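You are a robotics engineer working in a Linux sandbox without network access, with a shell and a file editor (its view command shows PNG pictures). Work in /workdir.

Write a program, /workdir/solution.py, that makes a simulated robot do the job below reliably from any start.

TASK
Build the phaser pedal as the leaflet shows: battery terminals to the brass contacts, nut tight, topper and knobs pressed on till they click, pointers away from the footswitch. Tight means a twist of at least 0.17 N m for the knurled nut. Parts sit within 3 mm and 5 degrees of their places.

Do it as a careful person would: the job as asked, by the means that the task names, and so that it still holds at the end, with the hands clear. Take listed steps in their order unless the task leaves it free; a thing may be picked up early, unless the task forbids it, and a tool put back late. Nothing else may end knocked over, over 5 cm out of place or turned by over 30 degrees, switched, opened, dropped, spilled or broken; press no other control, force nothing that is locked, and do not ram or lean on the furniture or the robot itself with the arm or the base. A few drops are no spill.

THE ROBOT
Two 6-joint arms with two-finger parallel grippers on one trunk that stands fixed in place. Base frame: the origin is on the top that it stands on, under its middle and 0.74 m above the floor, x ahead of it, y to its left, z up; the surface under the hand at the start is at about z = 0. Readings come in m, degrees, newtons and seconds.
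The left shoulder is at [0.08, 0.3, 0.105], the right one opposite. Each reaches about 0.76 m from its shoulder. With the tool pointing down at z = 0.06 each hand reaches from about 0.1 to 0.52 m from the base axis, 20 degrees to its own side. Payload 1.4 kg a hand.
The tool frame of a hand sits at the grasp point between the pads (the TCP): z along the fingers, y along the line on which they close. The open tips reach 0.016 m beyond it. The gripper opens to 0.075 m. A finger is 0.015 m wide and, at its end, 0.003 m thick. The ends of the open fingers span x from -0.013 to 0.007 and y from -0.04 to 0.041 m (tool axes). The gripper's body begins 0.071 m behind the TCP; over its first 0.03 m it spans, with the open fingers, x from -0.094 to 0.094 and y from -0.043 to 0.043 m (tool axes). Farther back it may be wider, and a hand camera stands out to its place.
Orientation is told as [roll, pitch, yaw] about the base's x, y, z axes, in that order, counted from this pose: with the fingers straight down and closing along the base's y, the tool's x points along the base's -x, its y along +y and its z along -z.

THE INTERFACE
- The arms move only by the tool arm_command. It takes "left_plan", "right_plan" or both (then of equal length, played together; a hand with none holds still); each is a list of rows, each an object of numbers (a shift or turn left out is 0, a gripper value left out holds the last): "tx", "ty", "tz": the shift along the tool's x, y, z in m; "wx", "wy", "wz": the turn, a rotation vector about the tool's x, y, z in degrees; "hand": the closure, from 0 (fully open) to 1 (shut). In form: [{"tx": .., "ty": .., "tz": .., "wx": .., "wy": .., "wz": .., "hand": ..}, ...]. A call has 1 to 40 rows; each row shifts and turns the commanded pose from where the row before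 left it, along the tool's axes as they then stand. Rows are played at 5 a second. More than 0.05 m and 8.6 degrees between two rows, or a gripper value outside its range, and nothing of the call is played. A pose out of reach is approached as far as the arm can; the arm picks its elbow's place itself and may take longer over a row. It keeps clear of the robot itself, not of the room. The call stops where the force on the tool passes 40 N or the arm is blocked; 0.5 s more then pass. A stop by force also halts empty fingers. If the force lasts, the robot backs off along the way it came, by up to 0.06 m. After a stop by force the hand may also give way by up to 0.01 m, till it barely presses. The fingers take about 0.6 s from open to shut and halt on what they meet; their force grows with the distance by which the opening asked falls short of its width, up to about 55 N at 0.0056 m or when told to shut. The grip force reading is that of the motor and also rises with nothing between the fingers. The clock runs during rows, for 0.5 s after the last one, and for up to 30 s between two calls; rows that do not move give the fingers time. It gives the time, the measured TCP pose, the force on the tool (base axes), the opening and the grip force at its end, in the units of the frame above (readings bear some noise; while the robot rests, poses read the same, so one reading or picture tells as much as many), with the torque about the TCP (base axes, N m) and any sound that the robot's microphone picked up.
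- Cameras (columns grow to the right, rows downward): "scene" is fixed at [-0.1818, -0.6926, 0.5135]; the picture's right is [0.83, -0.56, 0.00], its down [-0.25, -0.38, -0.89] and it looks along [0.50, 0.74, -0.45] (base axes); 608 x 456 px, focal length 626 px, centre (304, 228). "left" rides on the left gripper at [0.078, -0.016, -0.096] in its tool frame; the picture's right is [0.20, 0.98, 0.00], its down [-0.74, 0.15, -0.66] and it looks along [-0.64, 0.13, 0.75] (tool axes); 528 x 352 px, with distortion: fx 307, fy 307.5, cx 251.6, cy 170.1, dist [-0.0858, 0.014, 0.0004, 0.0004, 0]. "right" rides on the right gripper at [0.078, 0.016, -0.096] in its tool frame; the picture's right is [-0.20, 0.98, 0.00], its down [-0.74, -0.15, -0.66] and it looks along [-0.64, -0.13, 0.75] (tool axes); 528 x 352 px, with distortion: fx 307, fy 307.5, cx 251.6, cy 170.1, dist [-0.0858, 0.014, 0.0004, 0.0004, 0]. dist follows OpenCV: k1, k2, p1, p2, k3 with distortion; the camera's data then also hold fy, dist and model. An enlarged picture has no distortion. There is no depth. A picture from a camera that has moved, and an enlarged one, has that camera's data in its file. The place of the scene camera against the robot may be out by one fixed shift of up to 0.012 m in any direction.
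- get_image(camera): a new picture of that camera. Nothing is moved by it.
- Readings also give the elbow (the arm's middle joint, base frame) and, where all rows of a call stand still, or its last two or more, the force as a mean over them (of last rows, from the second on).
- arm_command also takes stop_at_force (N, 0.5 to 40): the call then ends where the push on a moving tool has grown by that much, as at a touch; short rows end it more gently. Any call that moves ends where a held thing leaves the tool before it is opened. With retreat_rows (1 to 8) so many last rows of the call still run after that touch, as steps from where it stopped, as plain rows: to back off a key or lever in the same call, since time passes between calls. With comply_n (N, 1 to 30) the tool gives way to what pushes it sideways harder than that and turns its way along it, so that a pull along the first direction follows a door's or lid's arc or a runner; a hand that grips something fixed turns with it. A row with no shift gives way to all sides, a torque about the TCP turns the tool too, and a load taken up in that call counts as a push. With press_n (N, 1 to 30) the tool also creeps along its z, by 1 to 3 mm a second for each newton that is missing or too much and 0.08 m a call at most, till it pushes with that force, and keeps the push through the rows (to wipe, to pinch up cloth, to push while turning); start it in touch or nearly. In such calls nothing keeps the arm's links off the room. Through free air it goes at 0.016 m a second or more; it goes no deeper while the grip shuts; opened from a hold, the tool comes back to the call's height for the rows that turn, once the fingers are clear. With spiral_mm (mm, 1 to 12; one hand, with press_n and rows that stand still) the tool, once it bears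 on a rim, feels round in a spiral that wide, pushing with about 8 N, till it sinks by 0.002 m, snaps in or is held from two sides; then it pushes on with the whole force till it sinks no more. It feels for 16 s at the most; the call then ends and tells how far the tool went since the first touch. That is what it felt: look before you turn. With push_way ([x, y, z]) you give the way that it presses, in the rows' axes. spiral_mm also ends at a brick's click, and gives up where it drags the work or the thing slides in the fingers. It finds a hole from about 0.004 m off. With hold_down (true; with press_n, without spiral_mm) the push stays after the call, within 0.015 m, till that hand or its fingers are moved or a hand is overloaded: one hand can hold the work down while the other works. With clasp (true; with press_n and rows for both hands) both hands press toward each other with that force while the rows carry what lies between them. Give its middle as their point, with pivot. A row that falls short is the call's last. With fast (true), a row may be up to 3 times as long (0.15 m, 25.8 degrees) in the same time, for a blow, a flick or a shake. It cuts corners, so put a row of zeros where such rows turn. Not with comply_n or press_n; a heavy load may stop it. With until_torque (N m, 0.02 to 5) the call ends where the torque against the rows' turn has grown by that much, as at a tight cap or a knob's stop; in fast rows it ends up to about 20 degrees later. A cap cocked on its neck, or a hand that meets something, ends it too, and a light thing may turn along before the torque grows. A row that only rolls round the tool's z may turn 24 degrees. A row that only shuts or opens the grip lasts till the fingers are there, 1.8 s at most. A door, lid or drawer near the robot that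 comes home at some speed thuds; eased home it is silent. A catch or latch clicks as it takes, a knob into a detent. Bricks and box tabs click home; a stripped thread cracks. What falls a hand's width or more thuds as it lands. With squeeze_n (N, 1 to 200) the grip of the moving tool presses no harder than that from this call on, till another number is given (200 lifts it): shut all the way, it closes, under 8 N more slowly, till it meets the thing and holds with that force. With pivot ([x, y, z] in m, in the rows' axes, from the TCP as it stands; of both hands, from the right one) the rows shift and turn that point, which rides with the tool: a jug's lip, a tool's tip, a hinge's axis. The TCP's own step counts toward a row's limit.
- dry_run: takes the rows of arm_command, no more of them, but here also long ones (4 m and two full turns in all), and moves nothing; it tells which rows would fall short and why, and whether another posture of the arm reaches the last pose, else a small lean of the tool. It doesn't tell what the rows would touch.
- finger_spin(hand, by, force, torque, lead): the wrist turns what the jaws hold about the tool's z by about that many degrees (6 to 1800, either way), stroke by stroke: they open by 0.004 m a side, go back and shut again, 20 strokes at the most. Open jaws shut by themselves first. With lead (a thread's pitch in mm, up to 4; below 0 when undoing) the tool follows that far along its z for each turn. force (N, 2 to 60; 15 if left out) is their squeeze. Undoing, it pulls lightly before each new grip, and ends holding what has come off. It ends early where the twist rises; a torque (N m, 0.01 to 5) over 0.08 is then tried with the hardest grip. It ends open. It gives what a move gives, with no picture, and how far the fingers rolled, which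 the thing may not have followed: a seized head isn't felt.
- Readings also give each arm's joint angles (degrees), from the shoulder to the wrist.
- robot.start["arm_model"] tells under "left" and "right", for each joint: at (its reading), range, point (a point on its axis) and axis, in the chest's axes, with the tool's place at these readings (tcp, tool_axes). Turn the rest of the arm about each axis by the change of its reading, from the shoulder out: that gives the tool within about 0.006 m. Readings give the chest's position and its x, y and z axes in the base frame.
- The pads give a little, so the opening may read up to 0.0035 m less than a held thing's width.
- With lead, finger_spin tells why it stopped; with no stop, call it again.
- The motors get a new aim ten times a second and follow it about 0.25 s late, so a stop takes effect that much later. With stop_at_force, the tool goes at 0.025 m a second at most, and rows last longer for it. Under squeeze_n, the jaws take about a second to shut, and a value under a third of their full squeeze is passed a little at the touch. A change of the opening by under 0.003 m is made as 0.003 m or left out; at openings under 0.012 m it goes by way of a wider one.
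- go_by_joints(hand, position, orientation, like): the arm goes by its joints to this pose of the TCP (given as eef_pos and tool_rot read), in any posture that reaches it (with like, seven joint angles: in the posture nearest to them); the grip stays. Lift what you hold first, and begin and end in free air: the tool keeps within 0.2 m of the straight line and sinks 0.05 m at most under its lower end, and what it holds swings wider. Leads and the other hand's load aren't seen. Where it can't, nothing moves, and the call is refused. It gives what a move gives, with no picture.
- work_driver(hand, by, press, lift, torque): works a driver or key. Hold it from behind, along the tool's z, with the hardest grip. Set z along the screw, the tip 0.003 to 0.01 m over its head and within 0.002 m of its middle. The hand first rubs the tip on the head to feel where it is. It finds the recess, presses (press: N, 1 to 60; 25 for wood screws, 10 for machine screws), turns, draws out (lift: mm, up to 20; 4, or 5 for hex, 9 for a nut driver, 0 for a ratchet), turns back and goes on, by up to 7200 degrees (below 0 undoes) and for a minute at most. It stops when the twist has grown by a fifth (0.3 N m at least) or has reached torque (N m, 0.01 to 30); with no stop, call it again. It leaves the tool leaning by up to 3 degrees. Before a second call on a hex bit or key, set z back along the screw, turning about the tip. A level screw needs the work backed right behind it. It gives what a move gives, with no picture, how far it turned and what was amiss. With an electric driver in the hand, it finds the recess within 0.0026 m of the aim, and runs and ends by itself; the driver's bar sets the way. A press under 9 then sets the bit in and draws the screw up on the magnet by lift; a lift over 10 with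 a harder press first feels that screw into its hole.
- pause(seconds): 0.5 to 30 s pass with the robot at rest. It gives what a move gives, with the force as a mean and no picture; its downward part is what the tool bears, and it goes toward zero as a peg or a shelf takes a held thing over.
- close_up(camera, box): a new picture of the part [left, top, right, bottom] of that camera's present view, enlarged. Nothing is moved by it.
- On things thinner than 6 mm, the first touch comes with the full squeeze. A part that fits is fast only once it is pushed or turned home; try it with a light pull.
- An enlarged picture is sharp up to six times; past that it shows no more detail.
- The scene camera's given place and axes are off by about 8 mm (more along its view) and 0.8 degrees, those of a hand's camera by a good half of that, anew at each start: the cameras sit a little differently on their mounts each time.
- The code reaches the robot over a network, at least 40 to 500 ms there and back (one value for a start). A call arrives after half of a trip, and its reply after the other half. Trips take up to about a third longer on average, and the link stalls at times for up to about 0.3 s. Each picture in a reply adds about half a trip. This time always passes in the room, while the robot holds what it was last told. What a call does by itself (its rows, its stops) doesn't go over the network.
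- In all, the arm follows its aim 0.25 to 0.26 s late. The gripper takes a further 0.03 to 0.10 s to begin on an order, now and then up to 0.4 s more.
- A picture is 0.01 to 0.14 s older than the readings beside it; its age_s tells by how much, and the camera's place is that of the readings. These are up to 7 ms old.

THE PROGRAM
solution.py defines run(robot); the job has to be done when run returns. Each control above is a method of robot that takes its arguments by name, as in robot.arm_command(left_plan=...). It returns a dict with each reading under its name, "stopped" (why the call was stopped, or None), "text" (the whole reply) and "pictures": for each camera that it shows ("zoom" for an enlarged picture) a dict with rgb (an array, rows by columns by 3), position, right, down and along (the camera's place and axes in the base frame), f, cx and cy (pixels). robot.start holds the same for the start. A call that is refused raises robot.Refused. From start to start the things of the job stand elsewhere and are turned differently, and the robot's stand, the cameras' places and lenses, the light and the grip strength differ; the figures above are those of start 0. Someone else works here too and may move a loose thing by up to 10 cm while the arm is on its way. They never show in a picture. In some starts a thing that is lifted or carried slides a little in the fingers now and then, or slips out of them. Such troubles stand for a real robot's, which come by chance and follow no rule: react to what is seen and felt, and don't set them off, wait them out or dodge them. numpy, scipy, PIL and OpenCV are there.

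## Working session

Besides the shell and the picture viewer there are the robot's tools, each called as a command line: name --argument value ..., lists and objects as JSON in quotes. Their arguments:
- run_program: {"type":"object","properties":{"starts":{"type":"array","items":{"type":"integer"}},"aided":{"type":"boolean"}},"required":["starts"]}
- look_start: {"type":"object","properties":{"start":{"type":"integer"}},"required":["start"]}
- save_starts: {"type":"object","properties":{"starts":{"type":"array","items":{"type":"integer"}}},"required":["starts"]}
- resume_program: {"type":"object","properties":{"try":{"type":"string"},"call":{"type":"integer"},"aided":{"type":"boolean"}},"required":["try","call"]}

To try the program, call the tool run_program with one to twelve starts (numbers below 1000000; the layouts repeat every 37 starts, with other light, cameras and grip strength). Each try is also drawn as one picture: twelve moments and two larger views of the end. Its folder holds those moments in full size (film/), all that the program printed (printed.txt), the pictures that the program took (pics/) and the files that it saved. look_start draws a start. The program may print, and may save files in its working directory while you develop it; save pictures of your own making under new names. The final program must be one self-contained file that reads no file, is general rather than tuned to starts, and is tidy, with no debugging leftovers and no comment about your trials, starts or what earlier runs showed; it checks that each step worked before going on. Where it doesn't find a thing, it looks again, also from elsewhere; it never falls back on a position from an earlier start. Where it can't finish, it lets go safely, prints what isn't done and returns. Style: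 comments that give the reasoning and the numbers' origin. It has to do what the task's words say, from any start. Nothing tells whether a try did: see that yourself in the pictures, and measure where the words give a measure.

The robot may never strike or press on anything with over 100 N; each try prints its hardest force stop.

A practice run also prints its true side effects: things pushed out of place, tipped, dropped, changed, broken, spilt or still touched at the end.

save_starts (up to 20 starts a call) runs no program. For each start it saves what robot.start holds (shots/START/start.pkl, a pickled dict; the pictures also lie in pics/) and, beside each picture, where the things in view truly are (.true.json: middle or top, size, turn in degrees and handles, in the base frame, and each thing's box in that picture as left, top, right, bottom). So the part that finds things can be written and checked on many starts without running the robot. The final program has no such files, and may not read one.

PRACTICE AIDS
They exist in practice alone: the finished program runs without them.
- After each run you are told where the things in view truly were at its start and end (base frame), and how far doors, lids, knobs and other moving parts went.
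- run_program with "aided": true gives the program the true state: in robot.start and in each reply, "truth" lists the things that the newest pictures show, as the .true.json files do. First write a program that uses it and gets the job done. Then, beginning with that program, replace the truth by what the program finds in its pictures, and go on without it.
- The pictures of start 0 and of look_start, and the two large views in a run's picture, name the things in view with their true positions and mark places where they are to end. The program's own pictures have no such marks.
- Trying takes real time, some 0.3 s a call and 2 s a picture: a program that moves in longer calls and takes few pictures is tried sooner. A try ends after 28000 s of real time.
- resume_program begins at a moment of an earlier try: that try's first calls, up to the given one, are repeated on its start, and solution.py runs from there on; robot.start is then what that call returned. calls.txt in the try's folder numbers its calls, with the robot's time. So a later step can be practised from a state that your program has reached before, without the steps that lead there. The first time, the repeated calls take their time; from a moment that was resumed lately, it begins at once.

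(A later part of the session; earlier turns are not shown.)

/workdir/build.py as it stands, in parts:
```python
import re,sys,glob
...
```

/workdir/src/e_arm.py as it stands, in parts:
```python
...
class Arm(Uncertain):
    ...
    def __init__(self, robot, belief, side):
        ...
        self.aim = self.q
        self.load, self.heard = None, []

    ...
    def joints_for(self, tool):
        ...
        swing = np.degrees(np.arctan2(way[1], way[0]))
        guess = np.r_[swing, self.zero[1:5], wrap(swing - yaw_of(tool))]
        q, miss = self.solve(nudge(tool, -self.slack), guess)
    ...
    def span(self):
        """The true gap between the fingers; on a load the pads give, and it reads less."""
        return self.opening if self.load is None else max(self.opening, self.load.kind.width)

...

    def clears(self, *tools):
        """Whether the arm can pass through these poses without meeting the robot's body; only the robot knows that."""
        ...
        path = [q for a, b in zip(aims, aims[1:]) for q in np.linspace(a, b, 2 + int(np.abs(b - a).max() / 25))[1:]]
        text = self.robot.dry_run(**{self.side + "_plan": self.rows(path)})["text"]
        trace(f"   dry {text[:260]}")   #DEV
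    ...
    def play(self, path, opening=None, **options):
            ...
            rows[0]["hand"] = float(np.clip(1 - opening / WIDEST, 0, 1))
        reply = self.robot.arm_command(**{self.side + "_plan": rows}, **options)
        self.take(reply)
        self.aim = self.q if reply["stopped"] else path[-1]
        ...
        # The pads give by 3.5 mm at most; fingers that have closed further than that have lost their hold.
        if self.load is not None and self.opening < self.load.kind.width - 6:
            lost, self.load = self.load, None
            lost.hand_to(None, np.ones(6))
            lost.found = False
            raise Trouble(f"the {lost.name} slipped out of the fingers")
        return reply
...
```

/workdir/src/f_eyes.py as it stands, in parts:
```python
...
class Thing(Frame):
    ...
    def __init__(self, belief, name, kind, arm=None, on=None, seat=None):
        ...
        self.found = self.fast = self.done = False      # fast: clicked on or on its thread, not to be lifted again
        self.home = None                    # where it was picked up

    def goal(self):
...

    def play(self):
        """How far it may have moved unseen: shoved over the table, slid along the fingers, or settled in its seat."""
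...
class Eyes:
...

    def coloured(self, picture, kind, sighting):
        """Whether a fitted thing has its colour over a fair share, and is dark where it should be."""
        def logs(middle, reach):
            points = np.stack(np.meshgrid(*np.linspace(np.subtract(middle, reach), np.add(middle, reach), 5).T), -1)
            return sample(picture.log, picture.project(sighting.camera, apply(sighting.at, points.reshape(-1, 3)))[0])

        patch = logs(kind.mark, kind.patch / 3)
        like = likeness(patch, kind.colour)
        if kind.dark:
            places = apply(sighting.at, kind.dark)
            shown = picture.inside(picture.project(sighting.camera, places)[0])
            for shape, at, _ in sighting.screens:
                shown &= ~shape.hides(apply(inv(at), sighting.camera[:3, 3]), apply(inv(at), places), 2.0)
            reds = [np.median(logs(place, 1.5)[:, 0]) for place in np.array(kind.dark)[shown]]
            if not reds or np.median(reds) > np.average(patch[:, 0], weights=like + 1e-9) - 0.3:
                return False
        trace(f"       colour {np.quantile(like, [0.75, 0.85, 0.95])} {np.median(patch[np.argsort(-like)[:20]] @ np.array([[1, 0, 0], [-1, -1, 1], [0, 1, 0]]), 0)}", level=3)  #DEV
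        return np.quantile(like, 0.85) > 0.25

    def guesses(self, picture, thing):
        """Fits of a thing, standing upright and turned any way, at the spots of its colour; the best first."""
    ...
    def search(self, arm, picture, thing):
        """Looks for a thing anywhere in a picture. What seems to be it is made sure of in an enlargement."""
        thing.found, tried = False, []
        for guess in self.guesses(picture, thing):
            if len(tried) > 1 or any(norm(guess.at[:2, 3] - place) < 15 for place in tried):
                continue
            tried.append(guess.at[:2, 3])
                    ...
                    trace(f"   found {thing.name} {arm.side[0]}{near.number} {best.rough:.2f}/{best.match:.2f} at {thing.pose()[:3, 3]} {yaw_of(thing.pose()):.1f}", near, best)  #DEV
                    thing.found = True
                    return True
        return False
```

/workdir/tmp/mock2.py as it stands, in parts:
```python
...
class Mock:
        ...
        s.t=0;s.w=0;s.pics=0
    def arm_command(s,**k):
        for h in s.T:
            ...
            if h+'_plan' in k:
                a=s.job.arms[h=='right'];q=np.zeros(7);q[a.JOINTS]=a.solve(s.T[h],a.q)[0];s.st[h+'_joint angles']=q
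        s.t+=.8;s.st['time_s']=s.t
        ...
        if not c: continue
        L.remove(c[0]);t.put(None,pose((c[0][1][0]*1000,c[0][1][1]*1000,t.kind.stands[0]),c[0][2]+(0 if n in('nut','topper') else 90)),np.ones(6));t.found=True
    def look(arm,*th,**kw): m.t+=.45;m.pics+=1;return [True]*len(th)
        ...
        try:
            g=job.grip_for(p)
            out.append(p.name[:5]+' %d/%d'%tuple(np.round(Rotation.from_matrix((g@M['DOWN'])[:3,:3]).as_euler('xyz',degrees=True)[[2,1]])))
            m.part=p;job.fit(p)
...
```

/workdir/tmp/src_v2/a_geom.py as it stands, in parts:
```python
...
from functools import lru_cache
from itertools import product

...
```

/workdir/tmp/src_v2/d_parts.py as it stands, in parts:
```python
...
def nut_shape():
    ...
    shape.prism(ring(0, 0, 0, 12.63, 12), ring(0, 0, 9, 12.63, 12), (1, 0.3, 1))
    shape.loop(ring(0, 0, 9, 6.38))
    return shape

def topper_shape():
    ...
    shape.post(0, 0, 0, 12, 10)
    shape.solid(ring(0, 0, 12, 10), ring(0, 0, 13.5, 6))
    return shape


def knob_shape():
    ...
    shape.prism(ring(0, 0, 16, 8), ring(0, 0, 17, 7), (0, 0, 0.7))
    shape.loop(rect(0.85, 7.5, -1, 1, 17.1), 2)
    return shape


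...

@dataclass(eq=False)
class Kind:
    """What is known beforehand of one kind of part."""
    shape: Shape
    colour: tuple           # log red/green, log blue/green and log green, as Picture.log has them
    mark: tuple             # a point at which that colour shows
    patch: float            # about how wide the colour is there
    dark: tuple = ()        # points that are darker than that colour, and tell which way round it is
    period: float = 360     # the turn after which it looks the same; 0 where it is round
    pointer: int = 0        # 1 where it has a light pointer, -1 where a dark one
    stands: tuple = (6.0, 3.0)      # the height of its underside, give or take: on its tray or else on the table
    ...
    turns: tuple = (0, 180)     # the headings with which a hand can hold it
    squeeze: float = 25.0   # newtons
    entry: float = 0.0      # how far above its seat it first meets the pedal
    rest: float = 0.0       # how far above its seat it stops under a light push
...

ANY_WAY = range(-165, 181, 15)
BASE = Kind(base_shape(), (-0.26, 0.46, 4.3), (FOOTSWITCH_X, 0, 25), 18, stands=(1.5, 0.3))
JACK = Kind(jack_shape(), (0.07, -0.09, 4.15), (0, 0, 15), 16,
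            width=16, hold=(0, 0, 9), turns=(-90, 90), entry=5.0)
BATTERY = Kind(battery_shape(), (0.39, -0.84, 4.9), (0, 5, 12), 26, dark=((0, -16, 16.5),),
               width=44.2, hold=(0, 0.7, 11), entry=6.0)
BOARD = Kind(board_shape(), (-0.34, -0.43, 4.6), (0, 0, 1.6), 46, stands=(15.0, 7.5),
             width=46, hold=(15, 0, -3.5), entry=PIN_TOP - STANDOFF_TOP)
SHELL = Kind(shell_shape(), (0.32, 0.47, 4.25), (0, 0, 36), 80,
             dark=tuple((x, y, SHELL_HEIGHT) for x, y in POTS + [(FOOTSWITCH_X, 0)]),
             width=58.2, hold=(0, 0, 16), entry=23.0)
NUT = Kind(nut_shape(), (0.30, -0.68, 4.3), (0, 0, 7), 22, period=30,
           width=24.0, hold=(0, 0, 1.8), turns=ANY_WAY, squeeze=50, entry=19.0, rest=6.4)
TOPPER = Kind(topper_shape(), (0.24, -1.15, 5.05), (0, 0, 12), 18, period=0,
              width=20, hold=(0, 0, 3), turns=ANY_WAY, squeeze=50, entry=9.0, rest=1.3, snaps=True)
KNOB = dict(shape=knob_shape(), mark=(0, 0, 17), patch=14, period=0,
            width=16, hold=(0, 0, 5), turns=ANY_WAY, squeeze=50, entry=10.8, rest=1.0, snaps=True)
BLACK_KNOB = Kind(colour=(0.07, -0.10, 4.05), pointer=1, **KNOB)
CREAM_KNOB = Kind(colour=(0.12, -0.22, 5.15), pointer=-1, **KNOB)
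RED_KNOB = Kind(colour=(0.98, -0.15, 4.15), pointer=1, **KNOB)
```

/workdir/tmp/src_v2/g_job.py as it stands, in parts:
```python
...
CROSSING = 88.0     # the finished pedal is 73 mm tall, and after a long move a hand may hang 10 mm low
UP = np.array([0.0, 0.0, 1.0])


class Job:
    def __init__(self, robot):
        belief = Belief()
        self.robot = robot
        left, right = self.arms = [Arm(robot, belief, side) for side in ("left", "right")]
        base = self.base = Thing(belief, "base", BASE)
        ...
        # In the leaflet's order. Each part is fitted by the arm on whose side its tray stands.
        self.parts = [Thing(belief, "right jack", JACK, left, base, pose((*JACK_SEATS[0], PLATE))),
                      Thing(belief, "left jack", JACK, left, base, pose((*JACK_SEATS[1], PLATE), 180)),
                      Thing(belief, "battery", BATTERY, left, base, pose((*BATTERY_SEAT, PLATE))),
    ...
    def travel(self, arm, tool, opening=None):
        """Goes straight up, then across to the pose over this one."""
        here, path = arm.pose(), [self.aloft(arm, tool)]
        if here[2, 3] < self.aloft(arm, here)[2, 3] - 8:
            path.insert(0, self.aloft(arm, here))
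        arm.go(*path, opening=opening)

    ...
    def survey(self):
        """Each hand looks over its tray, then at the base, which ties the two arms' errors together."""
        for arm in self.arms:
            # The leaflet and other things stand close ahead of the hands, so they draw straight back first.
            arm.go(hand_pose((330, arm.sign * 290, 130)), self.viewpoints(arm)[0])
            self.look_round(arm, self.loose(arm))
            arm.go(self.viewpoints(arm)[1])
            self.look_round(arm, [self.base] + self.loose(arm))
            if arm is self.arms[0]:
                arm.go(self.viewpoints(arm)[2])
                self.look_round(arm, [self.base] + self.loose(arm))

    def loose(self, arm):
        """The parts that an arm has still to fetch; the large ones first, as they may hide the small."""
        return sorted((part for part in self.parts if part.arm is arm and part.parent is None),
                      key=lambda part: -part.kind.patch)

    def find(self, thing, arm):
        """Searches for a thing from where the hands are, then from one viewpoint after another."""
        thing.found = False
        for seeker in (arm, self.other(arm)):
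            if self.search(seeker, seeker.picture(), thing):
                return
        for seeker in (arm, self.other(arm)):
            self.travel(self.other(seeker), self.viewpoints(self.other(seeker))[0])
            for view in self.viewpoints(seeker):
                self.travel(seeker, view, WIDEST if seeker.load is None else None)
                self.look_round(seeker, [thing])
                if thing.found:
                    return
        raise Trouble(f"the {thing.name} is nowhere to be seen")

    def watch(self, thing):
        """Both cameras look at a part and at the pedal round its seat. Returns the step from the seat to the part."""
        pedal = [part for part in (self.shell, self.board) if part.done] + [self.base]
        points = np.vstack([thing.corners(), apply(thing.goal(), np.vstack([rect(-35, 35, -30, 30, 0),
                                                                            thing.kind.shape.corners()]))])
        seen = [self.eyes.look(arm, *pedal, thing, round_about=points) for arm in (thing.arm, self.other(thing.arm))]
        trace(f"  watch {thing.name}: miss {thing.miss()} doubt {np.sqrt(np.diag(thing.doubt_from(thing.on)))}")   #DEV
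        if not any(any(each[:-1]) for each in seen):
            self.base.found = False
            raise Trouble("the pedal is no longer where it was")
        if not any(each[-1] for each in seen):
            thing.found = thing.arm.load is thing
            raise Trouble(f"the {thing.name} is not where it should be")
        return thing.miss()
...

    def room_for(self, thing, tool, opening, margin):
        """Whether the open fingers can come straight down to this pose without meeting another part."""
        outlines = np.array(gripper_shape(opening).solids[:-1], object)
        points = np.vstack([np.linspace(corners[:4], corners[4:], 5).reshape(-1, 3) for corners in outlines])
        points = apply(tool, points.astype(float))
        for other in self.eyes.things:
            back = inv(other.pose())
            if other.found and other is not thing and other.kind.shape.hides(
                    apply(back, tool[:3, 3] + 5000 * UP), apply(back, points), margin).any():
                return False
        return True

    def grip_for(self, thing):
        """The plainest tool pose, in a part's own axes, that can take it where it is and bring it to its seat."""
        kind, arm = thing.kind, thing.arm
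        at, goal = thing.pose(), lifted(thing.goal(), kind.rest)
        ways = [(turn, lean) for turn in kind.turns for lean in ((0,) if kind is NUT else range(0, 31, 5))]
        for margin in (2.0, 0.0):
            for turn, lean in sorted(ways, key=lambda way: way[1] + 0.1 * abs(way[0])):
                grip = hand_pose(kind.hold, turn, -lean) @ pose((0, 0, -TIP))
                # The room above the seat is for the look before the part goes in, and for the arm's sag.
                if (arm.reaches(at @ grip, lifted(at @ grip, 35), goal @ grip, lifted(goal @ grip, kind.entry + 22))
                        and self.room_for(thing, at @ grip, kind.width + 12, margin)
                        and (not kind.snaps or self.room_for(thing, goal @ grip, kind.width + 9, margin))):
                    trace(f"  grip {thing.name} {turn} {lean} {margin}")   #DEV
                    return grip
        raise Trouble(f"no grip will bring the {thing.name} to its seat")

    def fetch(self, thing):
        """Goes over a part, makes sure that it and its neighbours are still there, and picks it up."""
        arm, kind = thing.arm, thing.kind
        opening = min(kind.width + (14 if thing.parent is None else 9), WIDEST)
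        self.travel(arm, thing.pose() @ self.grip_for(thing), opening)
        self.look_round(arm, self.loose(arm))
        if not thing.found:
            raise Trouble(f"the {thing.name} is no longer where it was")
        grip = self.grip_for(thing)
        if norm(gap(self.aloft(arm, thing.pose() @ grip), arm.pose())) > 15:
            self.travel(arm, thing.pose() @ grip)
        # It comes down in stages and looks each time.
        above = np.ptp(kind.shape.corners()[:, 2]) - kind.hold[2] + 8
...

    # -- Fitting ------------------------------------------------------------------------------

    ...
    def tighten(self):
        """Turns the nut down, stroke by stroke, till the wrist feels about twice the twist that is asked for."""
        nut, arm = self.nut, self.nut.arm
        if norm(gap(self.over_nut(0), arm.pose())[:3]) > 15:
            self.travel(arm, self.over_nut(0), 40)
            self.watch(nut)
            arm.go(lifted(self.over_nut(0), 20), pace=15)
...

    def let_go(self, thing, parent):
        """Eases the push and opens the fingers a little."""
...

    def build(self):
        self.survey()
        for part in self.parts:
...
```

View /workdir/runs/030_start50/film.png

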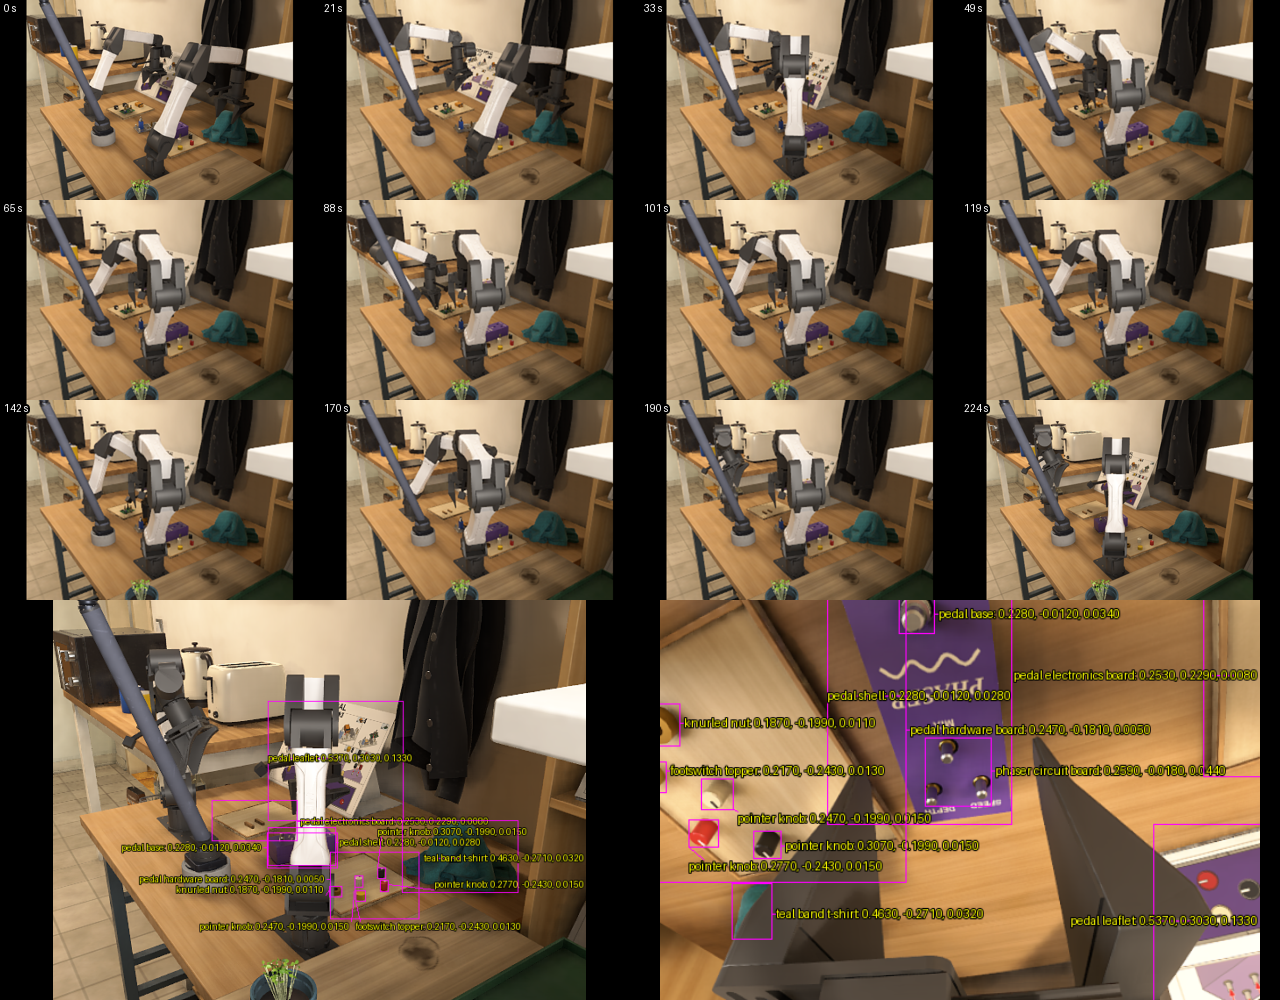

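```bash
cd /workdir; python3 - <<'EOF'
def sub(s,a,b,n=1):
    assert s.count(a)>=1,a
    return s.replace(a,b) if n==0 else s.replace(a,b,n)
def between(s,a,b,new):
    i=s.index(a);j=s.index(b,i);return s[:i]+new+s[j:]

# ---- parts
p='/workdir/src/d_parts.py';s=open(p).read()
s=sub(s,"    shape.solid(ring(0, 0, 12, 10), ring(0, 0, 13.5, 6))\n","    shape.solid(ring(0, 0, 12, 10), ring(0, 0, 13.5, 6))\n    shape.loop(ring(0, 0, 0, 4.3))\n")
s=sub(s,"    shape.loop(rect(0.85, 7.5, -1, 1, 17.1), 2)\n","    shape.loop(rect(0.85, 7.5, -1, 1, 17.1), 2)\n    shape.loop(ring(0, 0, 0, 3.3))\n")
s=sub(s,"    shape.loop(ring(0, 0, 9, 6.38))\n","    for z in (0, 9):\n        shape.loop(ring(0, 0, z, 6.38))\n")
s=sub(s,"    squeeze: float = 25.0   # newtons\n","""    pinches: tuple = ()     # heading, middle and width of each line along which it can be pinched to be shifted
    tilts: tuple = (0, 20)  # by about how much it may lean after a fall
    squeeze: float = 25.0   # newtons
""")
s=between(s,"ANY_WAY = range","BLACK_KNOB =",'''ANY_WAY = range(-165, 181, 15)
BASE = Kind(base_shape(), (-0.26, 0.46, 4.3), (FOOTSWITCH_X, 0, 25), 18, stands=(1.5, 0.3))
JACK = Kind(jack_shape(), (0.07, -0.09, 4.15), (0, 0, 15), 16, tilts=(0, 30, 60, 90),
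            width=16, hold=(0, 0, 8), turns=(-90, 90), entry=5.0,
            pinches=((90, (0, 0, 9.8), 16), (0, (0, -4.35, 10.2), 26.7)))
# Footswitch and standoff leave the fingers no room by the battery's middle, so it is held by its black cap.
BATTERY = Kind(battery_shape(), (0.39, -0.84, 4.9), (0, 5, 12), 26, dark=((0, -16, 16.5),), tilts=(0, 25, 55, 90),
               width=25.6, hold=(0, -16.5, 7.3), turns=(-90,), squeeze=40, entry=6.0,
               pinches=((90, (0, 0.7, 8.2), 25.6), (0, (0, -0.4, 8.2), 45.8)))
BOARD = Kind(board_shape(), (-0.34, -0.43, 4.6), (0, 0, 1.6), 46, stands=(15.0, 7.5),
             width=46, hold=(15, 0, -5), entry=PIN_TOP - STANDOFF_TOP, pinches=((0, (14.5, 0, 6), 46),))
SHELL = Kind(shell_shape(), (0.32, 0.47, 4.25), (0, 0, 36), 80, tilts=(0, 12),
             dark=tuple((x, y, SHELL_HEIGHT) for x, y in POTS + [(FOOTSWITCH_X, 0)]),
             width=58.2, hold=(0, 0, 16), entry=23.0, pinches=((0, (0, 0, 21), 58.2),))
NUT = Kind(nut_shape(), (0.30, -0.68, 4.3), (0, 0, 7), 22, period=30, tilts=(0, 25, 55, 90),
           width=24.0, hold=(0, 0, 1.8), turns=ANY_WAY, squeeze=50, entry=19.0, rest=6.4,
           pinches=tuple((turn, (0, 0, 4.5), 24.0) for turn in range(15, 180, 30)))
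ROUND = dict(period=0, tilts=(0, 25, 60, 90, 120, 155, 180), turns=ANY_WAY, squeeze=50, snaps=True)
TOPPER = Kind(topper_shape(), (0.24, -1.15, 5.05), (0, 0, 12), 18, width=20, hold=(0, 0, 3), entry=9.0, rest=1.3,
              pinches=tuple((turn, (0, 0, 6), 20) for turn in range(0, 180, 10)), **ROUND)
KNOB = dict(shape=knob_shape(), mark=(0, 0, 17), patch=14, width=16, hold=(0, 0, 4.5), entry=10.8, rest=1.0,
            pinches=tuple((turn, (0, 0, 8), 16) for turn in range(0, 180, 10)), **ROUND)
''')
open(p,'w').write(s)

# ---- arm
p='/workdir/src/e_arm.py';s=open(p).read()
s=sub(s,"guess = np.r_[swing, self.zero[1:5], wrap(swing - yaw_of(tool))]","guess = np.r_[-self.sign * swing, self.zero[1:5], self.sign * wrap(yaw_of(tool) - swing)]")
s=sub(s,"self.load, self.heard = None, []","self.load, self.load_width, self.heard = None, 0.0, []")
s=sub(s,"max(self.opening, self.load.kind.width)","max(self.opening, self.load_width)")
s=sub(s,"self.opening < self.load.kind.width - 6:","self.opening < self.load_width - 6:")
s=sub(s,"            lost.found = False\n","            lost.found, lost.fallen = False, True\n")
open(p,'w').write(s)

# ---- eyes
p='/workdir/src/f_eyes.py';s=open(p).read()
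s=sub(s,"        self.home = None                    # where it was picked up\n","        self.fallen = False                 # whether it may lie any way up\n        self.home = None                    # where it was first seen\n")
s=between(s,"    def coloured(self","    def guesses(self",'''    def coloured(self, picture, kind, sighting):
        """Whether a fitted thing has its colour over a fair share, and is dark where it should be."""
        def logs(middle, reach):
            points = np.stack(np.meshgrid(*np.linspace(np.subtract(middle, reach), np.add(middle, reach), 5).T), -1)
            return sample(picture.log, picture.project(sighting.camera, apply(sighting.at, points.reshape(-1, 3)))[0])

        patch = logs(kind.mark, kind.patch / 3)
        like = likeness(patch, kind.colour)
        if kind.dark:
            places = apply(sighting.at, kind.dark)
            shown = picture.inside(picture.project(sighting.camera, places)[0])
            for shape, at, _ in sighting.screens:
                shown &= ~shape.hides(apply(inv(at), sighting.camera[:3, 3]), apply(inv(at), places), 2.0)
            reds = [np.median(logs(place, 1.5)[:, 0]) for place in np.array(kind.dark)[shown]]
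            if not reds or np.median(reds) > np.average(patch[:, 0], weights=like + 1e-9) - 0.3:
                return False
        trace(f"       colour {np.quantile(like, [0.75, 0.85, 0.95])} {np.median(patch[np.argsort(-like)[:20]] @ np.array([[1, 0, 0], [-1, -1, 1], [0, 1, 0]]), 0)}", level=3)  #DEV
        return np.quantile(like, 0.85) > 0.25

''')
s=sub(s,'''                    thing.found = True
                    return True
        return False''','''                    thing.found = True
                    thing.home = thing.pose() if thing.home is None else thing.home
                    return True
        return False

    def floors(self, eye, ray):
        """The heights of what a thing seen along this ray may lie on: table, tray or base plate, or the shell's top."""
        heights = [5.0]
        for other in self.things:
            if other.found and other.kind is SHELL:
                top = other.pose()[2, 3] + SHELL_HEIGHT
                x, y, _ = apply(inv(other.pose()), eye + ray * (top + 8 - eye[2]) / ray[2])
                heights += [top] * bool(abs(x) < 80 and abs(y) < 37)
        return heights

    def fallen_guesses(self, picture, thing, place):
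        """Fits of a thing that lies any way up on the line of sight to a place; the best first."""
        kind, screens, eye = thing.kind, self.screens(thing), picture.camera.pose()[:3, 3]
        points, middle, ray = np.vstack(kind.shape.solids), kind.shape.corners().mean(0), place - eye
        tries = []
        for floor, tilt, spin, turn in product(self.floors(eye, ray), kind.tilts, range(0, 360, 45), range(0, 360, 15)):
            if (spin and (tilt == 0 or kind.period < 360)) or (turn and tilt % 180 == 0 and not kind.period):
                continue
            at = pose(yaw=turn, pitch=tilt) @ pose(yaw=spin) @ pose(-middle)
            at[:3, 3] += eye + ray * (floor - apply(at, points)[:, 2].min() - eye[2]) / ray[2]
            doubt = np.diag(np.square([kind.patch / 3, kind.patch / 3, 3 + kind.patch / 8, 8, 8, 6]))
            tries.append(Sighting(picture, kind.shape, at, doubt, screens).lock(most=3))
        good = []
        for sighting in sorted(tries, key=lambda s: -s.rough)[:25]:
            sighting.expected = sighting.at
            sighting.lock().fit((4.0, 2.5, 1.5, 1.0))
            # A knob's ends are told apart by its pointer, where its top is turned to the camera.
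            facing = sighting.at[:3, 2] @ -ray / norm(ray) > 0.3
            turn = self.pointer_turn(picture, kind, sighting) if kind.pointer and facing else 0
            if turn:
                sighting.at = sighting.expected = sighting.at @ pose(yaw=turn)
                sighting.fit()
            trace(f"     fallen {thing.name} {sighting.rough:.2f}/{sighting.match:.2f} {sighting.length:.0f} {sighting.length / sighting.whole:.2f} {turn} {self.coloured(picture, kind, sighting)} {sighting.at[:3, 3]} t{tilt_of(sighting.at):.0f} y{yaw_of(sighting.at):.0f}", level=2)  #DEV
            if (sighting.match > self.GOOD_MATCH + 0.08 and sighting.length > 0.5 * sighting.whole and turn is not None
                    and tilt_of(sighting.at) < max(kind.tilts) + 25 and self.coloured(picture, kind, sighting)):
                good.append(sighting)
        return sorted(good, key=lambda s: (0.5 - s.match) * s.length)

    def search_fallen(self, arm, picture, thing):
        """Looks closely at the patches of a thing's colour that are nearest to where it fell."""
        last, reach = thing.pose()[:2, 3], np.ptp(thing.kind.shape.corners(), axis=0).max() / 2
        for place in sorted(self.spots(picture, thing, self.screens(thing)), key=lambda p: norm(p[:2] - last))[:4]:
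            near = arm.picture(arm.box_round(place[None], reach + 18))
            for best in self.fallen_guesses(near, thing, place)[:1]:
                thing.put(None, best.at, [50, 50, 10, 10, 10, 10])
                best.expected, best.doubt = thing.pose(), thing.doubt_from(arm.camera)
                self.learn(thing, arm.camera, best.fit((1.5, 1.0)))
                trace(f"   found fallen {thing.name} {arm.side[0]}{near.number} {best.rough:.2f}/{best.match:.2f} at {thing.pose()[:3, 3]} t{tilt_of(thing.pose()):.0f} y{yaw_of(thing.pose()):.1f}", near, best)  #DEV
                thing.found = True
                return True
        return False''')
s=sub(s,'''        thing.found, tried = False, []
''','''        thing.found, tried = False, []
        if thing.fallen:
            return self.search_fallen(arm, picture, thing)
''')
open(p,'w').write(s)

# ---- job
p='/workdir/src/g_job.py';s=open(p).read()
s=sub(s,"class Job:\n",'''@dataclass
class Grip:
    arm: Arm
    tool: np.ndarray        # the tool's pose in the part's axes
    width: float            # of the part between the pads
    spare: float            # by how much the fingers are wider as they come down round it


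class Job:
''')
s=sub(s,"        self.robot = robot\n","")
s=sub(s,'"right jack"','"first jack"');s=sub(s,'"left jack"','"second jack"')
s=sub(s,'''                self.look_round(arm, [self.base] + self.loose(arm))

''','''                self.look_round(arm, [self.base] + self.loose(arm))
        # The jacks are alike. One has to be turned half round, which folds the arm too far close to its shoulder.
        first, second = self.parts[:2]
        shoulder = first.arm.points[0]
        if first.found and second.found and norm(second.pose()[:3, 3] - shoulder) < norm(first.pose()[:3, 3] - shoulder):
            first.seat, second.seat = second.seat, first.seat

''')
s=between(s,"    def find(self, thing, arm):","    def watch(self",'''    def find(self, thing, arm):
        """Searches for a thing round where it was last, then from one viewpoint after another."""
        for seeker in (arm, self.other(arm)):
            if not thing.fallen and self.search(seeker, seeker.picture(), thing):
                return
        for seeker in (arm, self.other(arm)):
            self.travel(self.other(seeker), self.viewpoints(self.other(seeker))[0])
            for view in self.views_of(seeker, thing) + self.viewpoints(seeker):
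                self.travel(seeker, view, WIDEST if seeker.load is None else None)
                self.look_round(seeker, [thing])
                if thing.found:
                    return
        # Whatever has happened to it, it does not stand where it is expected to.
        thing.fallen = thing is not self.base
        raise Trouble(f"the {thing.name} is nowhere to be seen")

    def views_of(self, arm, thing):
        """Tool poses from which the camera looks down on where a thing was, from three sides."""
        place = thing.pose()[:2, 3]
        way = place - arm.points[0, :2]
        views = [hand_pose((*place, 125), np.degrees(np.arctan2(way[1], way[0])) + swing, -8) @ pose((30, 0, 0))
                 for swing in (0, 70, -70)]
        return [view for view in views if thing.home is not None and arm.clears(lifted(view, 10), view)]

''')
s=between(s,"    def room_for(self","    # -- Fitting",'''    def room_for(self, thing, tool, opening, margin):
        """Whether the open hand can come straight down to this pose without meeting another part."""
        levels = np.vstack([np.linspace(solid[:4], solid[4:], 5) for solid in gripper_shape(opening).solids])
        points = apply(tool, np.linspace(levels, np.roll(levels, 1, 1), 4, endpoint=False).reshape(-1, 3))
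        for other in self.eyes.things:
            back = inv(other.pose())
            if other.found and other is not thing and other.kind.shape.hides(
                    apply(back, tool[:3, 3] + 5000 * UP), apply(back, points), margin).any():
                return False
        return True

    def can_take(self, thing, grip, at):
        """Whether the hand reaches a part at this pose, with a margin to its neighbours like that to the part."""
        tool = at @ grip.tool
        return (grip.arm.reaches(tool, lifted(tool, 35))
                and self.room_for(thing, tool, min(grip.width + grip.spare, WIDEST), grip.spare / 4))

    def grip_for(self, thing):
        """The plainest grip that can take a part where it is and bring it to its seat; None where there is none."""
        kind, arm = thing.kind, thing.arm
        at, goal = thing.pose(), lifted(thing.goal(), kind.rest)
        ways = product(kind.turns, (0,) if kind is NUT else range(-10, 31, 5), (14, 10, 7, 5))
        for turn, lean, spare in sorted(ways, key=lambda way: abs(way[1]) + 0.1 * abs(way[0]) + 150 / way[2]):
            # A leaning finger's corner comes lower than its middle, by up to 7.6 mm times the sine.
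            hold = kind.hold + 7.6 * abs(np.sin(np.radians(lean))) * UP
            grip = Grip(arm, hand_pose(hold, turn, -lean) @ pose((0, 0, -TIP)), kind.width, spare)
            take, leave = at @ grip.tool, goal @ grip.tool
            # The room above the seat is for the look before the part goes in, and for the arm's sag.
            if (tilt_of(at) < 30 and arm.reaches(leave, lifted(leave, kind.entry + 22))
                    and self.can_take(thing, grip, at)
                    and (not kind.snaps or self.room_for(thing, leave, kind.width + 8, spare / 7 - 0.5))
                    and arm.clears(lifted(take, 35), take, lifted(take, -3))):
                trace(f"  grip {thing.name} {turn} {lean} {spare}")   #DEV
                return grip
        return None

    def fetch(self, thing, grip):
        """Goes over a part, makes sure that it and its neighbours are still there, and picks it up."""
        arm, kind = grip.arm, thing.kind
        opening = min(grip.width + grip.spare, WIDEST)
        self.travel(arm, thing.pose() @ grip.tool, opening)
        self.look_round(arm, self.loose(arm))
        if not (thing.found and self.can_take(thing, grip, thing.pose())):
            raise Trouble(f"the {thing.name} or its neighbour is no longer where it was")
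        if norm(gap(self.aloft(arm, thing.pose() @ grip.tool), arm.pose())) > 15:
            self.travel(arm, thing.pose() @ grip.tool)
        # It comes down in stages and looks each time; the fingers pass the part's top only once they are in line.
        for _ in range(8):
            if self.eyes.look(arm, thing)[0] is False:
                thing.found = False
                raise Trouble(f"the {thing.name} is no longer where it was")
            tool = thing.pose() @ grip.tool
            miss = gap(tool, arm.pose())
            aside = abs(arm.pose()[:3, 1] @ miss[:3])
            trace(f"  pick {thing.name}: miss {miss} doubt {np.sqrt(np.diag(thing.doubt_from(arm)))}")   #DEV
            # The tray may keep the fingertips from going as low as they would.
            if norm(miss[:2]) < 1.5 and (abs(miss[2]) < 1.0 or (-6 < miss[2] < 0 and arm.push > 3)):
                break
            above = thing.corners()[:, 2].max() - apply(tool, (0, 0, TIP))[2] + 8
            in_line = -miss[2] < above - 8 or (-miss[2] < above + 8 and aside < max(grip.spare / 2 - 1.5, 1.2))
            arm.go(lifted(tool, 0 if in_line else above), pace=15)
        if abs(miss[2]) > 7:
            raise Trouble(f"the hand does not get down to the {thing.name}")
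        arm.stay(opening=0, squeeze_n=kind.squeeze)
        trace(f"  gripped {thing.name}: opening {arm.opening:.1f}")   #DEV
        if not -4.5 < arm.opening - grip.width < 3:
            arm.stay(opening=opening)
            thing.hand_to(None, np.ones(6))
            thing.found = False
            raise Trouble(f"the fingers did not close on the {thing.name}")
        # The jaws shove it to their middle and turn it square to them.
        thing.hand_to(arm, [0.4, 0.4 + aside, 0.3, 1.0, 1.0, 1.5])
        arm.load, arm.load_width = thing, grip.width
        self.eyes.look(arm, thing)
        trace(f"  held {thing.name}: {gap(thing.local, inv(grip.tool))}")   #DEV

    # -- Shifting a part that cannot be fitted from where or how it lies ----------------------

    def clear_places(self, thing):
        """Places on a part's tray, between those at which parts were first seen; the most open first."""
        homes = [part.home[:2, 3] for part in self.parts if part.arm is thing.arm and part.home is not None]
        others = [part.pose() for part in self.eyes.things if part.found and part is not thing]
        # The rails on which the board stood remain in its tray.
        others += [self.board.home] * (self.board.home is not None)
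        places = [(a + b) / 2 for a, b in combinations_with_replacement(homes, 2)]
        return sorted(places, key=lambda place: -min(norm(place - at[:2, 3]) for at in others))[:6]

    def set_downs(self, thing, arm, heading, rest):
        """Poses on its tray for a part that is pinched with this heading and rolled by rest about the pinch."""
        points, middle = np.vstack(thing.kind.shape.solids), thing.kind.shape.corners().mean(0)
        poses = []
        for rank, place in enumerate(self.clear_places(thing)):
            way = place - arm.points[0, :2]
            for turn in range(0, 360, 15):
                at = pose((*place, 0), turn, rest) @ pose(yaw=-heading) @ pose(-middle)
                at = lifted(at, TRAY - apply(at, points)[:, 2].min())
                # Upright, it is to be turned as it was at first. Otherwise the pinch is to point at the shoulder,
                # for then the wrist can lean either way about it.
                off = wrap(turn - heading, thing.kind.period or 15) if abs(rest) < 45 else \\
                    wrap(turn - 90 - np.degrees(np.arctan2(way[1], way[0])), 180)
                poses.append((abs(off) + 10 * rank, at))
        return [at for _, at in sorted(poses, key=lambda each: each[0])]

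    def shift_for(self, thing):
        """A grip and a pose to leave a part in. Leaning 35 degrees one way and then the other, a hand rolls it by 70;
        it topples over the last 20 by itself. So a part that is upside down is first laid on its side."""
        at, ways = thing.pose(), []
        for (heading, middle, width), flip, lean in product(thing.kind.pinches, (0, 180), range(-180, 180, 5)):
            tool = hand_pose(middle, heading + flip, lean)
            take_lean, askew = tilt_of(at @ tool @ DOWN), abs((at @ tool)[2, 1])
            for rest in (0, 10, -10, 20, -20, 90, -90, 110, -110):
                if take_lean < 38 and abs(wrap(lean + rest)) < 38 and abs(rest) < tilt_of(at) + 5:
                    cost = abs(rest) + 0.7 * max(take_lean, abs(wrap(lean + rest))) + 100 * askew
                    ways.append((cost, tool, width, heading + flip, rest))
        floor = apply(at, np.vstack(thing.kind.shape.solids))[:, 2].min()
        tips = rect(-3.4, 7.6, 0, 0, TIP)
        for _, tool, width, heading, rest in sorted(ways, key=lambda way: way[0]):
            # The fingertips pass the part's middle as far as its floor lets them.
            past = min(5, apply(at @ tool @ pose((0, 0, -TIP)), tips)[:, 2].min() - floor - 1)
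            for arm, spare in product((thing.arm, self.other(thing.arm)), (14, 7)):
                grip = Grip(arm, tool @ pose((0, 0, past - TIP)), width, spare)
                if self.can_take(thing, grip, at) and arm.clears(lifted(at @ grip.tool, 35), at @ grip.tool):
                    for leave in self.set_downs(thing, arm, heading, rest):
                        if self.can_take(thing, grip, leave) and arm.clears(leave @ grip.tool):
                            trace(f"  shift {thing.name} by {arm.side} {heading} rest {rest} past {past:.1f} leans {tilt_of(at @ tool @ DOWN):.0f} {tilt_of(leave @ tool @ DOWN):.0f} to {leave[:3, 3]} y{yaw_of(leave):.0f}")   #DEV
                            return grip, leave
        thing.found = False
        raise Trouble(f"no hand can take the {thing.name} as it lies")

    def shift(self, thing):
        grip, leave = self.shift_for(thing)
        idle = self.other(grip.arm)
        self.travel(idle, self.viewpoints(idle)[0])
        self.fetch(thing, grip)
        self.set_down(grip.arm, leave)

    def set_down(self, arm, at):
        """Leaves the held part at this pose, touching down with a light push. It will be looked for afresh."""
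        thing = arm.load
        self.travel(arm, at @ inv(thing.local))
        self.eyes.look(arm, thing)
        arm.go(lifted(at @ inv(thing.local), 6), pace=15)
        arm.press(at @ inv(thing.local), 3, pace=2.5)
        self.let_go(arm, None)
        thing.found, thing.fallen = False, True
        arm.go(self.aloft(arm, arm.pose()))

''')
s=between(s,"    def let_go(self","    def build(self",'''    def let_go(self, arm, parent):
        """Eases the push and opens the fingers a little."""
        thing, arm.load = arm.load, None
        thing.hand_to(parent, [0.5, 0.5, 1, 1.5, 1.5, 1.5])
        arm.relax(40 if thing is self.nut else min(arm.load_width + 8, WIDEST))

    def seated(self, thing):
        """The task allows 3 mm and 5 degrees. Nut and topper may be turned any way."""
        miss = thing.miss()
        turn = tilt_of(inv(thing.goal()) @ thing.pose()) if thing.kind in (NUT, TOPPER) else norm(miss[3:])
        return norm(miss[:2]) < 2.3 and abs(miss[2]) < 1.5 and turn < 4

    def fit(self, thing):
        """Takes a part from wherever it has got to into its seat, and checks it there with the hand lifted off."""
        arm, kind = thing.arm, thing.kind
        for each in (self.base, thing):
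            if not each.found:
                self.find(each, self.other(arm) if arm.load else arm)
        if arm.load is None and not (kind.snaps or kind is NUT) and self.seated(thing):
            thing.hand_to(self.base, np.zeros(6))       # it has fallen into its seat
        elif not thing.fast:
            grip = self.grip_for(thing) if arm.load is None else None
            if arm.load is None and grip is None:
                return self.shift(thing)
            self.stand_by(self.other(arm))
            if grip is not None:
                self.fetch(thing, grip)
            self.insert(thing)
            checkpoint(self, "in " + thing.name)   #DEV
            if kind.snaps:
                self.snap(thing)
            thing.fast = kind.snaps or kind is NUT
            self.let_go(arm, self.base)
        self.stand_by(self.other(arm))
        if kind is NUT:
            self.tighten()
        arm.go(self.aloft(arm, arm.pose()))
        self.base.loosen([1, 1, 0, 0, 0, 1])
        self.watch(thing)
        if not self.seated(thing):
            raise Trouble(f"the {thing.name} is not in its seat")
        thing.done = True
        trace(f"done {thing.name} {thing.miss()}")   #DEV
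        checkpoint(self, "done " + thing.name)   #DEV

    def give_up(self, arm):
        """Sets a held part down where it was first seen, and lifts the hand clear."""
        if arm.load is not None:
            self.set_down(arm, arm.load.home)
        elif arm.opening < 30:
            arm.relax(30)
        self.travel(arm, self.viewpoints(arm)[0])

''')
s=between(s,"    def build(self","            if not part.done:\n                return",'''    def build(self):
        self.survey()
        for part in self.parts:
            for _ in range(8):
                try:
                    # A part that did not go in gets a fresh grip, unless it was the pedal that had moved.
                    if part.arm.load is not None and self.base.found:
                        self.give_up(part.arm)
                    if not part.done:
                        self.fit(part)
                except Trouble as trouble:
                    print(f"Trying again: {trouble}.")
                    trace(f"  TROUBLE {trouble}")   #DEV
                    checkpoint(self, "trouble " + part.name)   #DEV
''')
s=sub(s,"UP = np.array","TRAY = 6.0          # the height of the trays' floors\nUP = np.array")
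open(p,'w').write(s)
p='/workdir/src/a_geom.py';s=open(p).read()
s=sub(s,"from itertools import product","from itertools import combinations_with_replacement, product")
open(p,'w').write(s)
p='/workdir/tmp/mock2.py';s=open(p).read()
s=sub(s,"    def arm_command(s","    def dry_run(s,**k): return dict(text='every row is in reach',stopped=None)\n    def arm_command(s")
s=sub(s,"t.found=True","t.found=True;t.home=t.pose()")
s=sub(s,"g=job.grip_for(p)","G=job.grip_for(p);g=G.tool")
s=sub(s,"[[2,1]])))","[[2,1]]))+'/%d'%G.spare)")
s=sub(s,"s.st[h+'_joint angles']=q","s.st[h+'_joint angles']=q;s.st[h+'_force']=[0,0,0]")
open(p,'w').write(s)
EOF
python3 build.py tmp/exp.py; timeout 560 python3 tmp/mock2.py 0 0 2 7 8 10 12 15 17 2>&1 | tail -20
```

```text
0 471 162 first -90/0/14 | secon 90/0/14 | batte -90/0/14 | circu 0/0/14 | shell 0/0/14 | nut 0/0/14 | toppe 0/0/14 | black 0/0/14 | red k 0/0/14 | cream 0/0/14
2 463 162 first -90/0/14 | secon 90/0/14 | batte -90/0/14 | circu 0/0/14 | shell 0/0/14 | nut 0/0/14 | toppe 0/0/14 | black 0/0/14 | red k 0/0/14 | cream 0/0/14
7 463 162 first -90/-5/14 | secon 90/0/14 | batte -90/-5/14 | circu 0/0/14 | shell 0/0/14 | nut 0/0/14 | toppe 0/0/14 | black 0/0/14 | red k 0/0/14 | cream 0/0/14
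8 466 162 first -90/0/14 | secon 90/0/14 | batte -90/0/14 | circu 0/-5/14 | shell 0/0/14 | nut 0/0/14 | toppe 0/0/14 | black 0/0/14 | red k 0/0/14 | cream 0/0/14
10 466 162 first -90/-5/14 | secon 90/0/14 | batte -90/0/14 | circu 0/-5/14 | shell 0/0/14 | nut 0/0/14 | toppe 0/0/14 | black 0/0/14 | red k 0/0/14 | cream 0/0/14
12 469 162 first -90/0/14 | secon 90/0/14 | batte -90/0/14 | circu 0/0/14 | shell 0/0/14 | nut 0/0/14 | toppe 0/0/14 | black 0/0/14 | red k 0/0/14 | cream 0/0/14
15 468 162 first -90/0/14 | secon 90/0/14 | batte -90/0/14 | circu 0/0/14 | shell 0/0/14 | nut 0/0/14 | toppe 0/0/14 | black 0/0/14 | red k 0/0/14 | cream 0/0/14
17 466 162 first -90/0/14 | secon 90/0/14 | batte -90/0/14 | circu 0/-5/14 | shell 0/0/14 | nut 0/0/14 | toppe 0/0/14 | black 0/0/14 | red k 0/0/14 | cream 0/0/14
```

```bash
cd /workdir; cat > tmp/ed.py <<'EOF'
def sub(s,a,b,n=1):
    assert s.count(a)>=1,a
    return s.replace(a,b) if n==0 else s.replace(a,b,n)
def between(s,a,b,new):
    i=s.index(a);j=s.index(b,i);return s[:i]+new+s[j:]
class F:
    def __init__(s,n):
        import glob;s.p=glob.glob(f'/workdir/src/{n}_*.py')[0];s.s=open(s.p).read()
    def sub(s,a,b,n=1): s.s=sub(s.s,a,b,n);return s
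    def between(s,a,b,new): s.s=between(s.s,a,b,new);return s
    def save(s): open(s.p,'w').write(s.s)
EOF
cd tmp; python3 - <<'EOF'
from ed import *
f=F('f')
f.sub("        self.home = None                    # where it was first seen\n","        self.home = self.last = None        # where it was first seen, and where it was when it was lost\n")
f.sub("    def play(self):",'''    def lose(self, fallen=False):
        self.hand_to(None, np.ones(6))
        self.found, self.fallen, self.last = False, self.fallen or fallen, self.pose()

    def play(self):''')
f.sub("last, reach = thing.pose()[:2, 3], np.ptp","last = (250, 0) if thing.last is None else thing.last[:2, 3]\n        reach = np.ptp")
f.save()
f=F('e')
f.sub('''            lost.hand_to(None, np.ones(6))
            lost.found, lost.fallen = False, True
''','''            lost.lose(fallen=True)
''')
f.sub('''        reply = self.robot.arm_command(**{self.side + "_plan": rows}, **options)
''','''        reply = self.call(self.robot.arm_command, rows, **options)
''')
f.sub('''self.robot.dry_run(**{self.side + "_plan": self.rows(path)})["text"]''','''self.call(self.robot.dry_run, self.rows(path))["text"]''')
f.sub('''    def clears(self''','''    def call(self, control, rows, **options):
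        try:
            return control(**{self.side + "_plan": rows}, **options)
        except self.robot.Refused as refusal:
            raise Trouble(f"the {self.side} arm refused a move ({refusal})") from refusal

    def clears(self''')
f.save()
f=F('g')
f.sub('''                    thing.found = False
        missing''','''                    thing.lose()
        missing''')
f.sub('''        here, path = arm.pose(), [self.aloft(arm, tool)]
        if here[2, 3] < self.aloft(arm, here)[2, 3] - 8:
            path.insert(0, self.aloft(arm, here))
        arm.go(*path, opening=opening)''','''        path, over_here = [self.aloft(arm, tool)], self.aloft(arm, arm.pose())
        if arm.pose()[2, 3] < over_here[2, 3] - 8:
            if opening is None:
                path.insert(0, over_here)
            else:
                arm.go(over_here)       # the fingers move only once they are clear
        arm.go(*path, opening=opening)''')
f.sub('''        place = thing.pose()[:2, 3]
        way''','''        if thing.last is None:
            return []
        place = thing.last[:2, 3]
        way''')
f.sub("if thing.home is not None and arm.clears(lifted(view, 10), view)]","if arm.clears(lifted(view, 10), view)]")
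f.sub("            self.base.found = False\n","            self.base.lose()\n")
f.sub("            thing.found = thing.arm.load is thing\n","            if thing.arm.load is not thing:\n                thing.lose(fallen=True)\n")
f.sub('''                thing.found = False
                raise Trouble(f"the {thing.name} is no longer''','''                thing.lose()
                raise Trouble(f"the {thing.name} is no longer''')
f.sub('''            thing.hand_to(None, np.ones(6))
            thing.found = False
''','''            thing.lose(fallen=True)
''')
f.sub('''        thing.found = False
        raise Trouble(f"no hand''','''        thing.lose()
        raise Trouble(f"no hand''')
f.sub("        thing.found, thing.fallen = False, True\n        arm.go","        thing.lose(fallen=True)\n        arm.go")
f.sub('''        nut, arm = self.nut, self.nut.arm
''','''        nut, arm = self.nut, self.nut.arm
        if abs(arm.opening - 40) > 3:
            arm.relax(40)
''')
f.sub('''        if arm.load is None and not (kind.snaps or kind is NUT) and self.seated(thing):
            thing.hand_to(self.base, np.zeros(6))       # it has fallen into its seat
''','''        thing.fast = thing.fast and norm(thing.miss()[:2]) < 5
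        if thing.parent is None and (thing.fast or (self.seated(thing) and not kind.snaps and kind is not NUT)):
            thing.hand_to(self.base, np.zeros(6))       # it has fallen into its seat, or was only lost from view
''')
f.sub('''                    if part.arm.load is not None and self.base.found:
                        self.give_up(part.arm)
''','''                    for arm in self.arms:
                        if arm.load is not None and self.base.found:
                            self.give_up(arm)
''')
f.sub("            if not part.done:\n                return","            if not (part.done or part.fast):\n                return")
f.save()
EOF
cd ..; python3 build.py tmp/exp.py; timeout 560 python3 tmp/mock2.py 0 0 2 2>&1 | tail -20
```

```text
0 471 162 first -90/0/14 | secon 90/0/14 | batte -90/0/14 | circu 0/0/14 | shell 0/0/14 | nut 0/0/14 | toppe 0/0/14 | black 0/0/14 | red k 0/0/14 | cream 0/0/14
2 463 162 first -90/0/14 | secon 90/0/14 | batte -90/0/14 | circu 0/0/14 | shell 0/0/14 | nut 0/0/14 | toppe 0/0/14 | black 0/0/14 | red k 0/0/14 | cream 0/0/14
```

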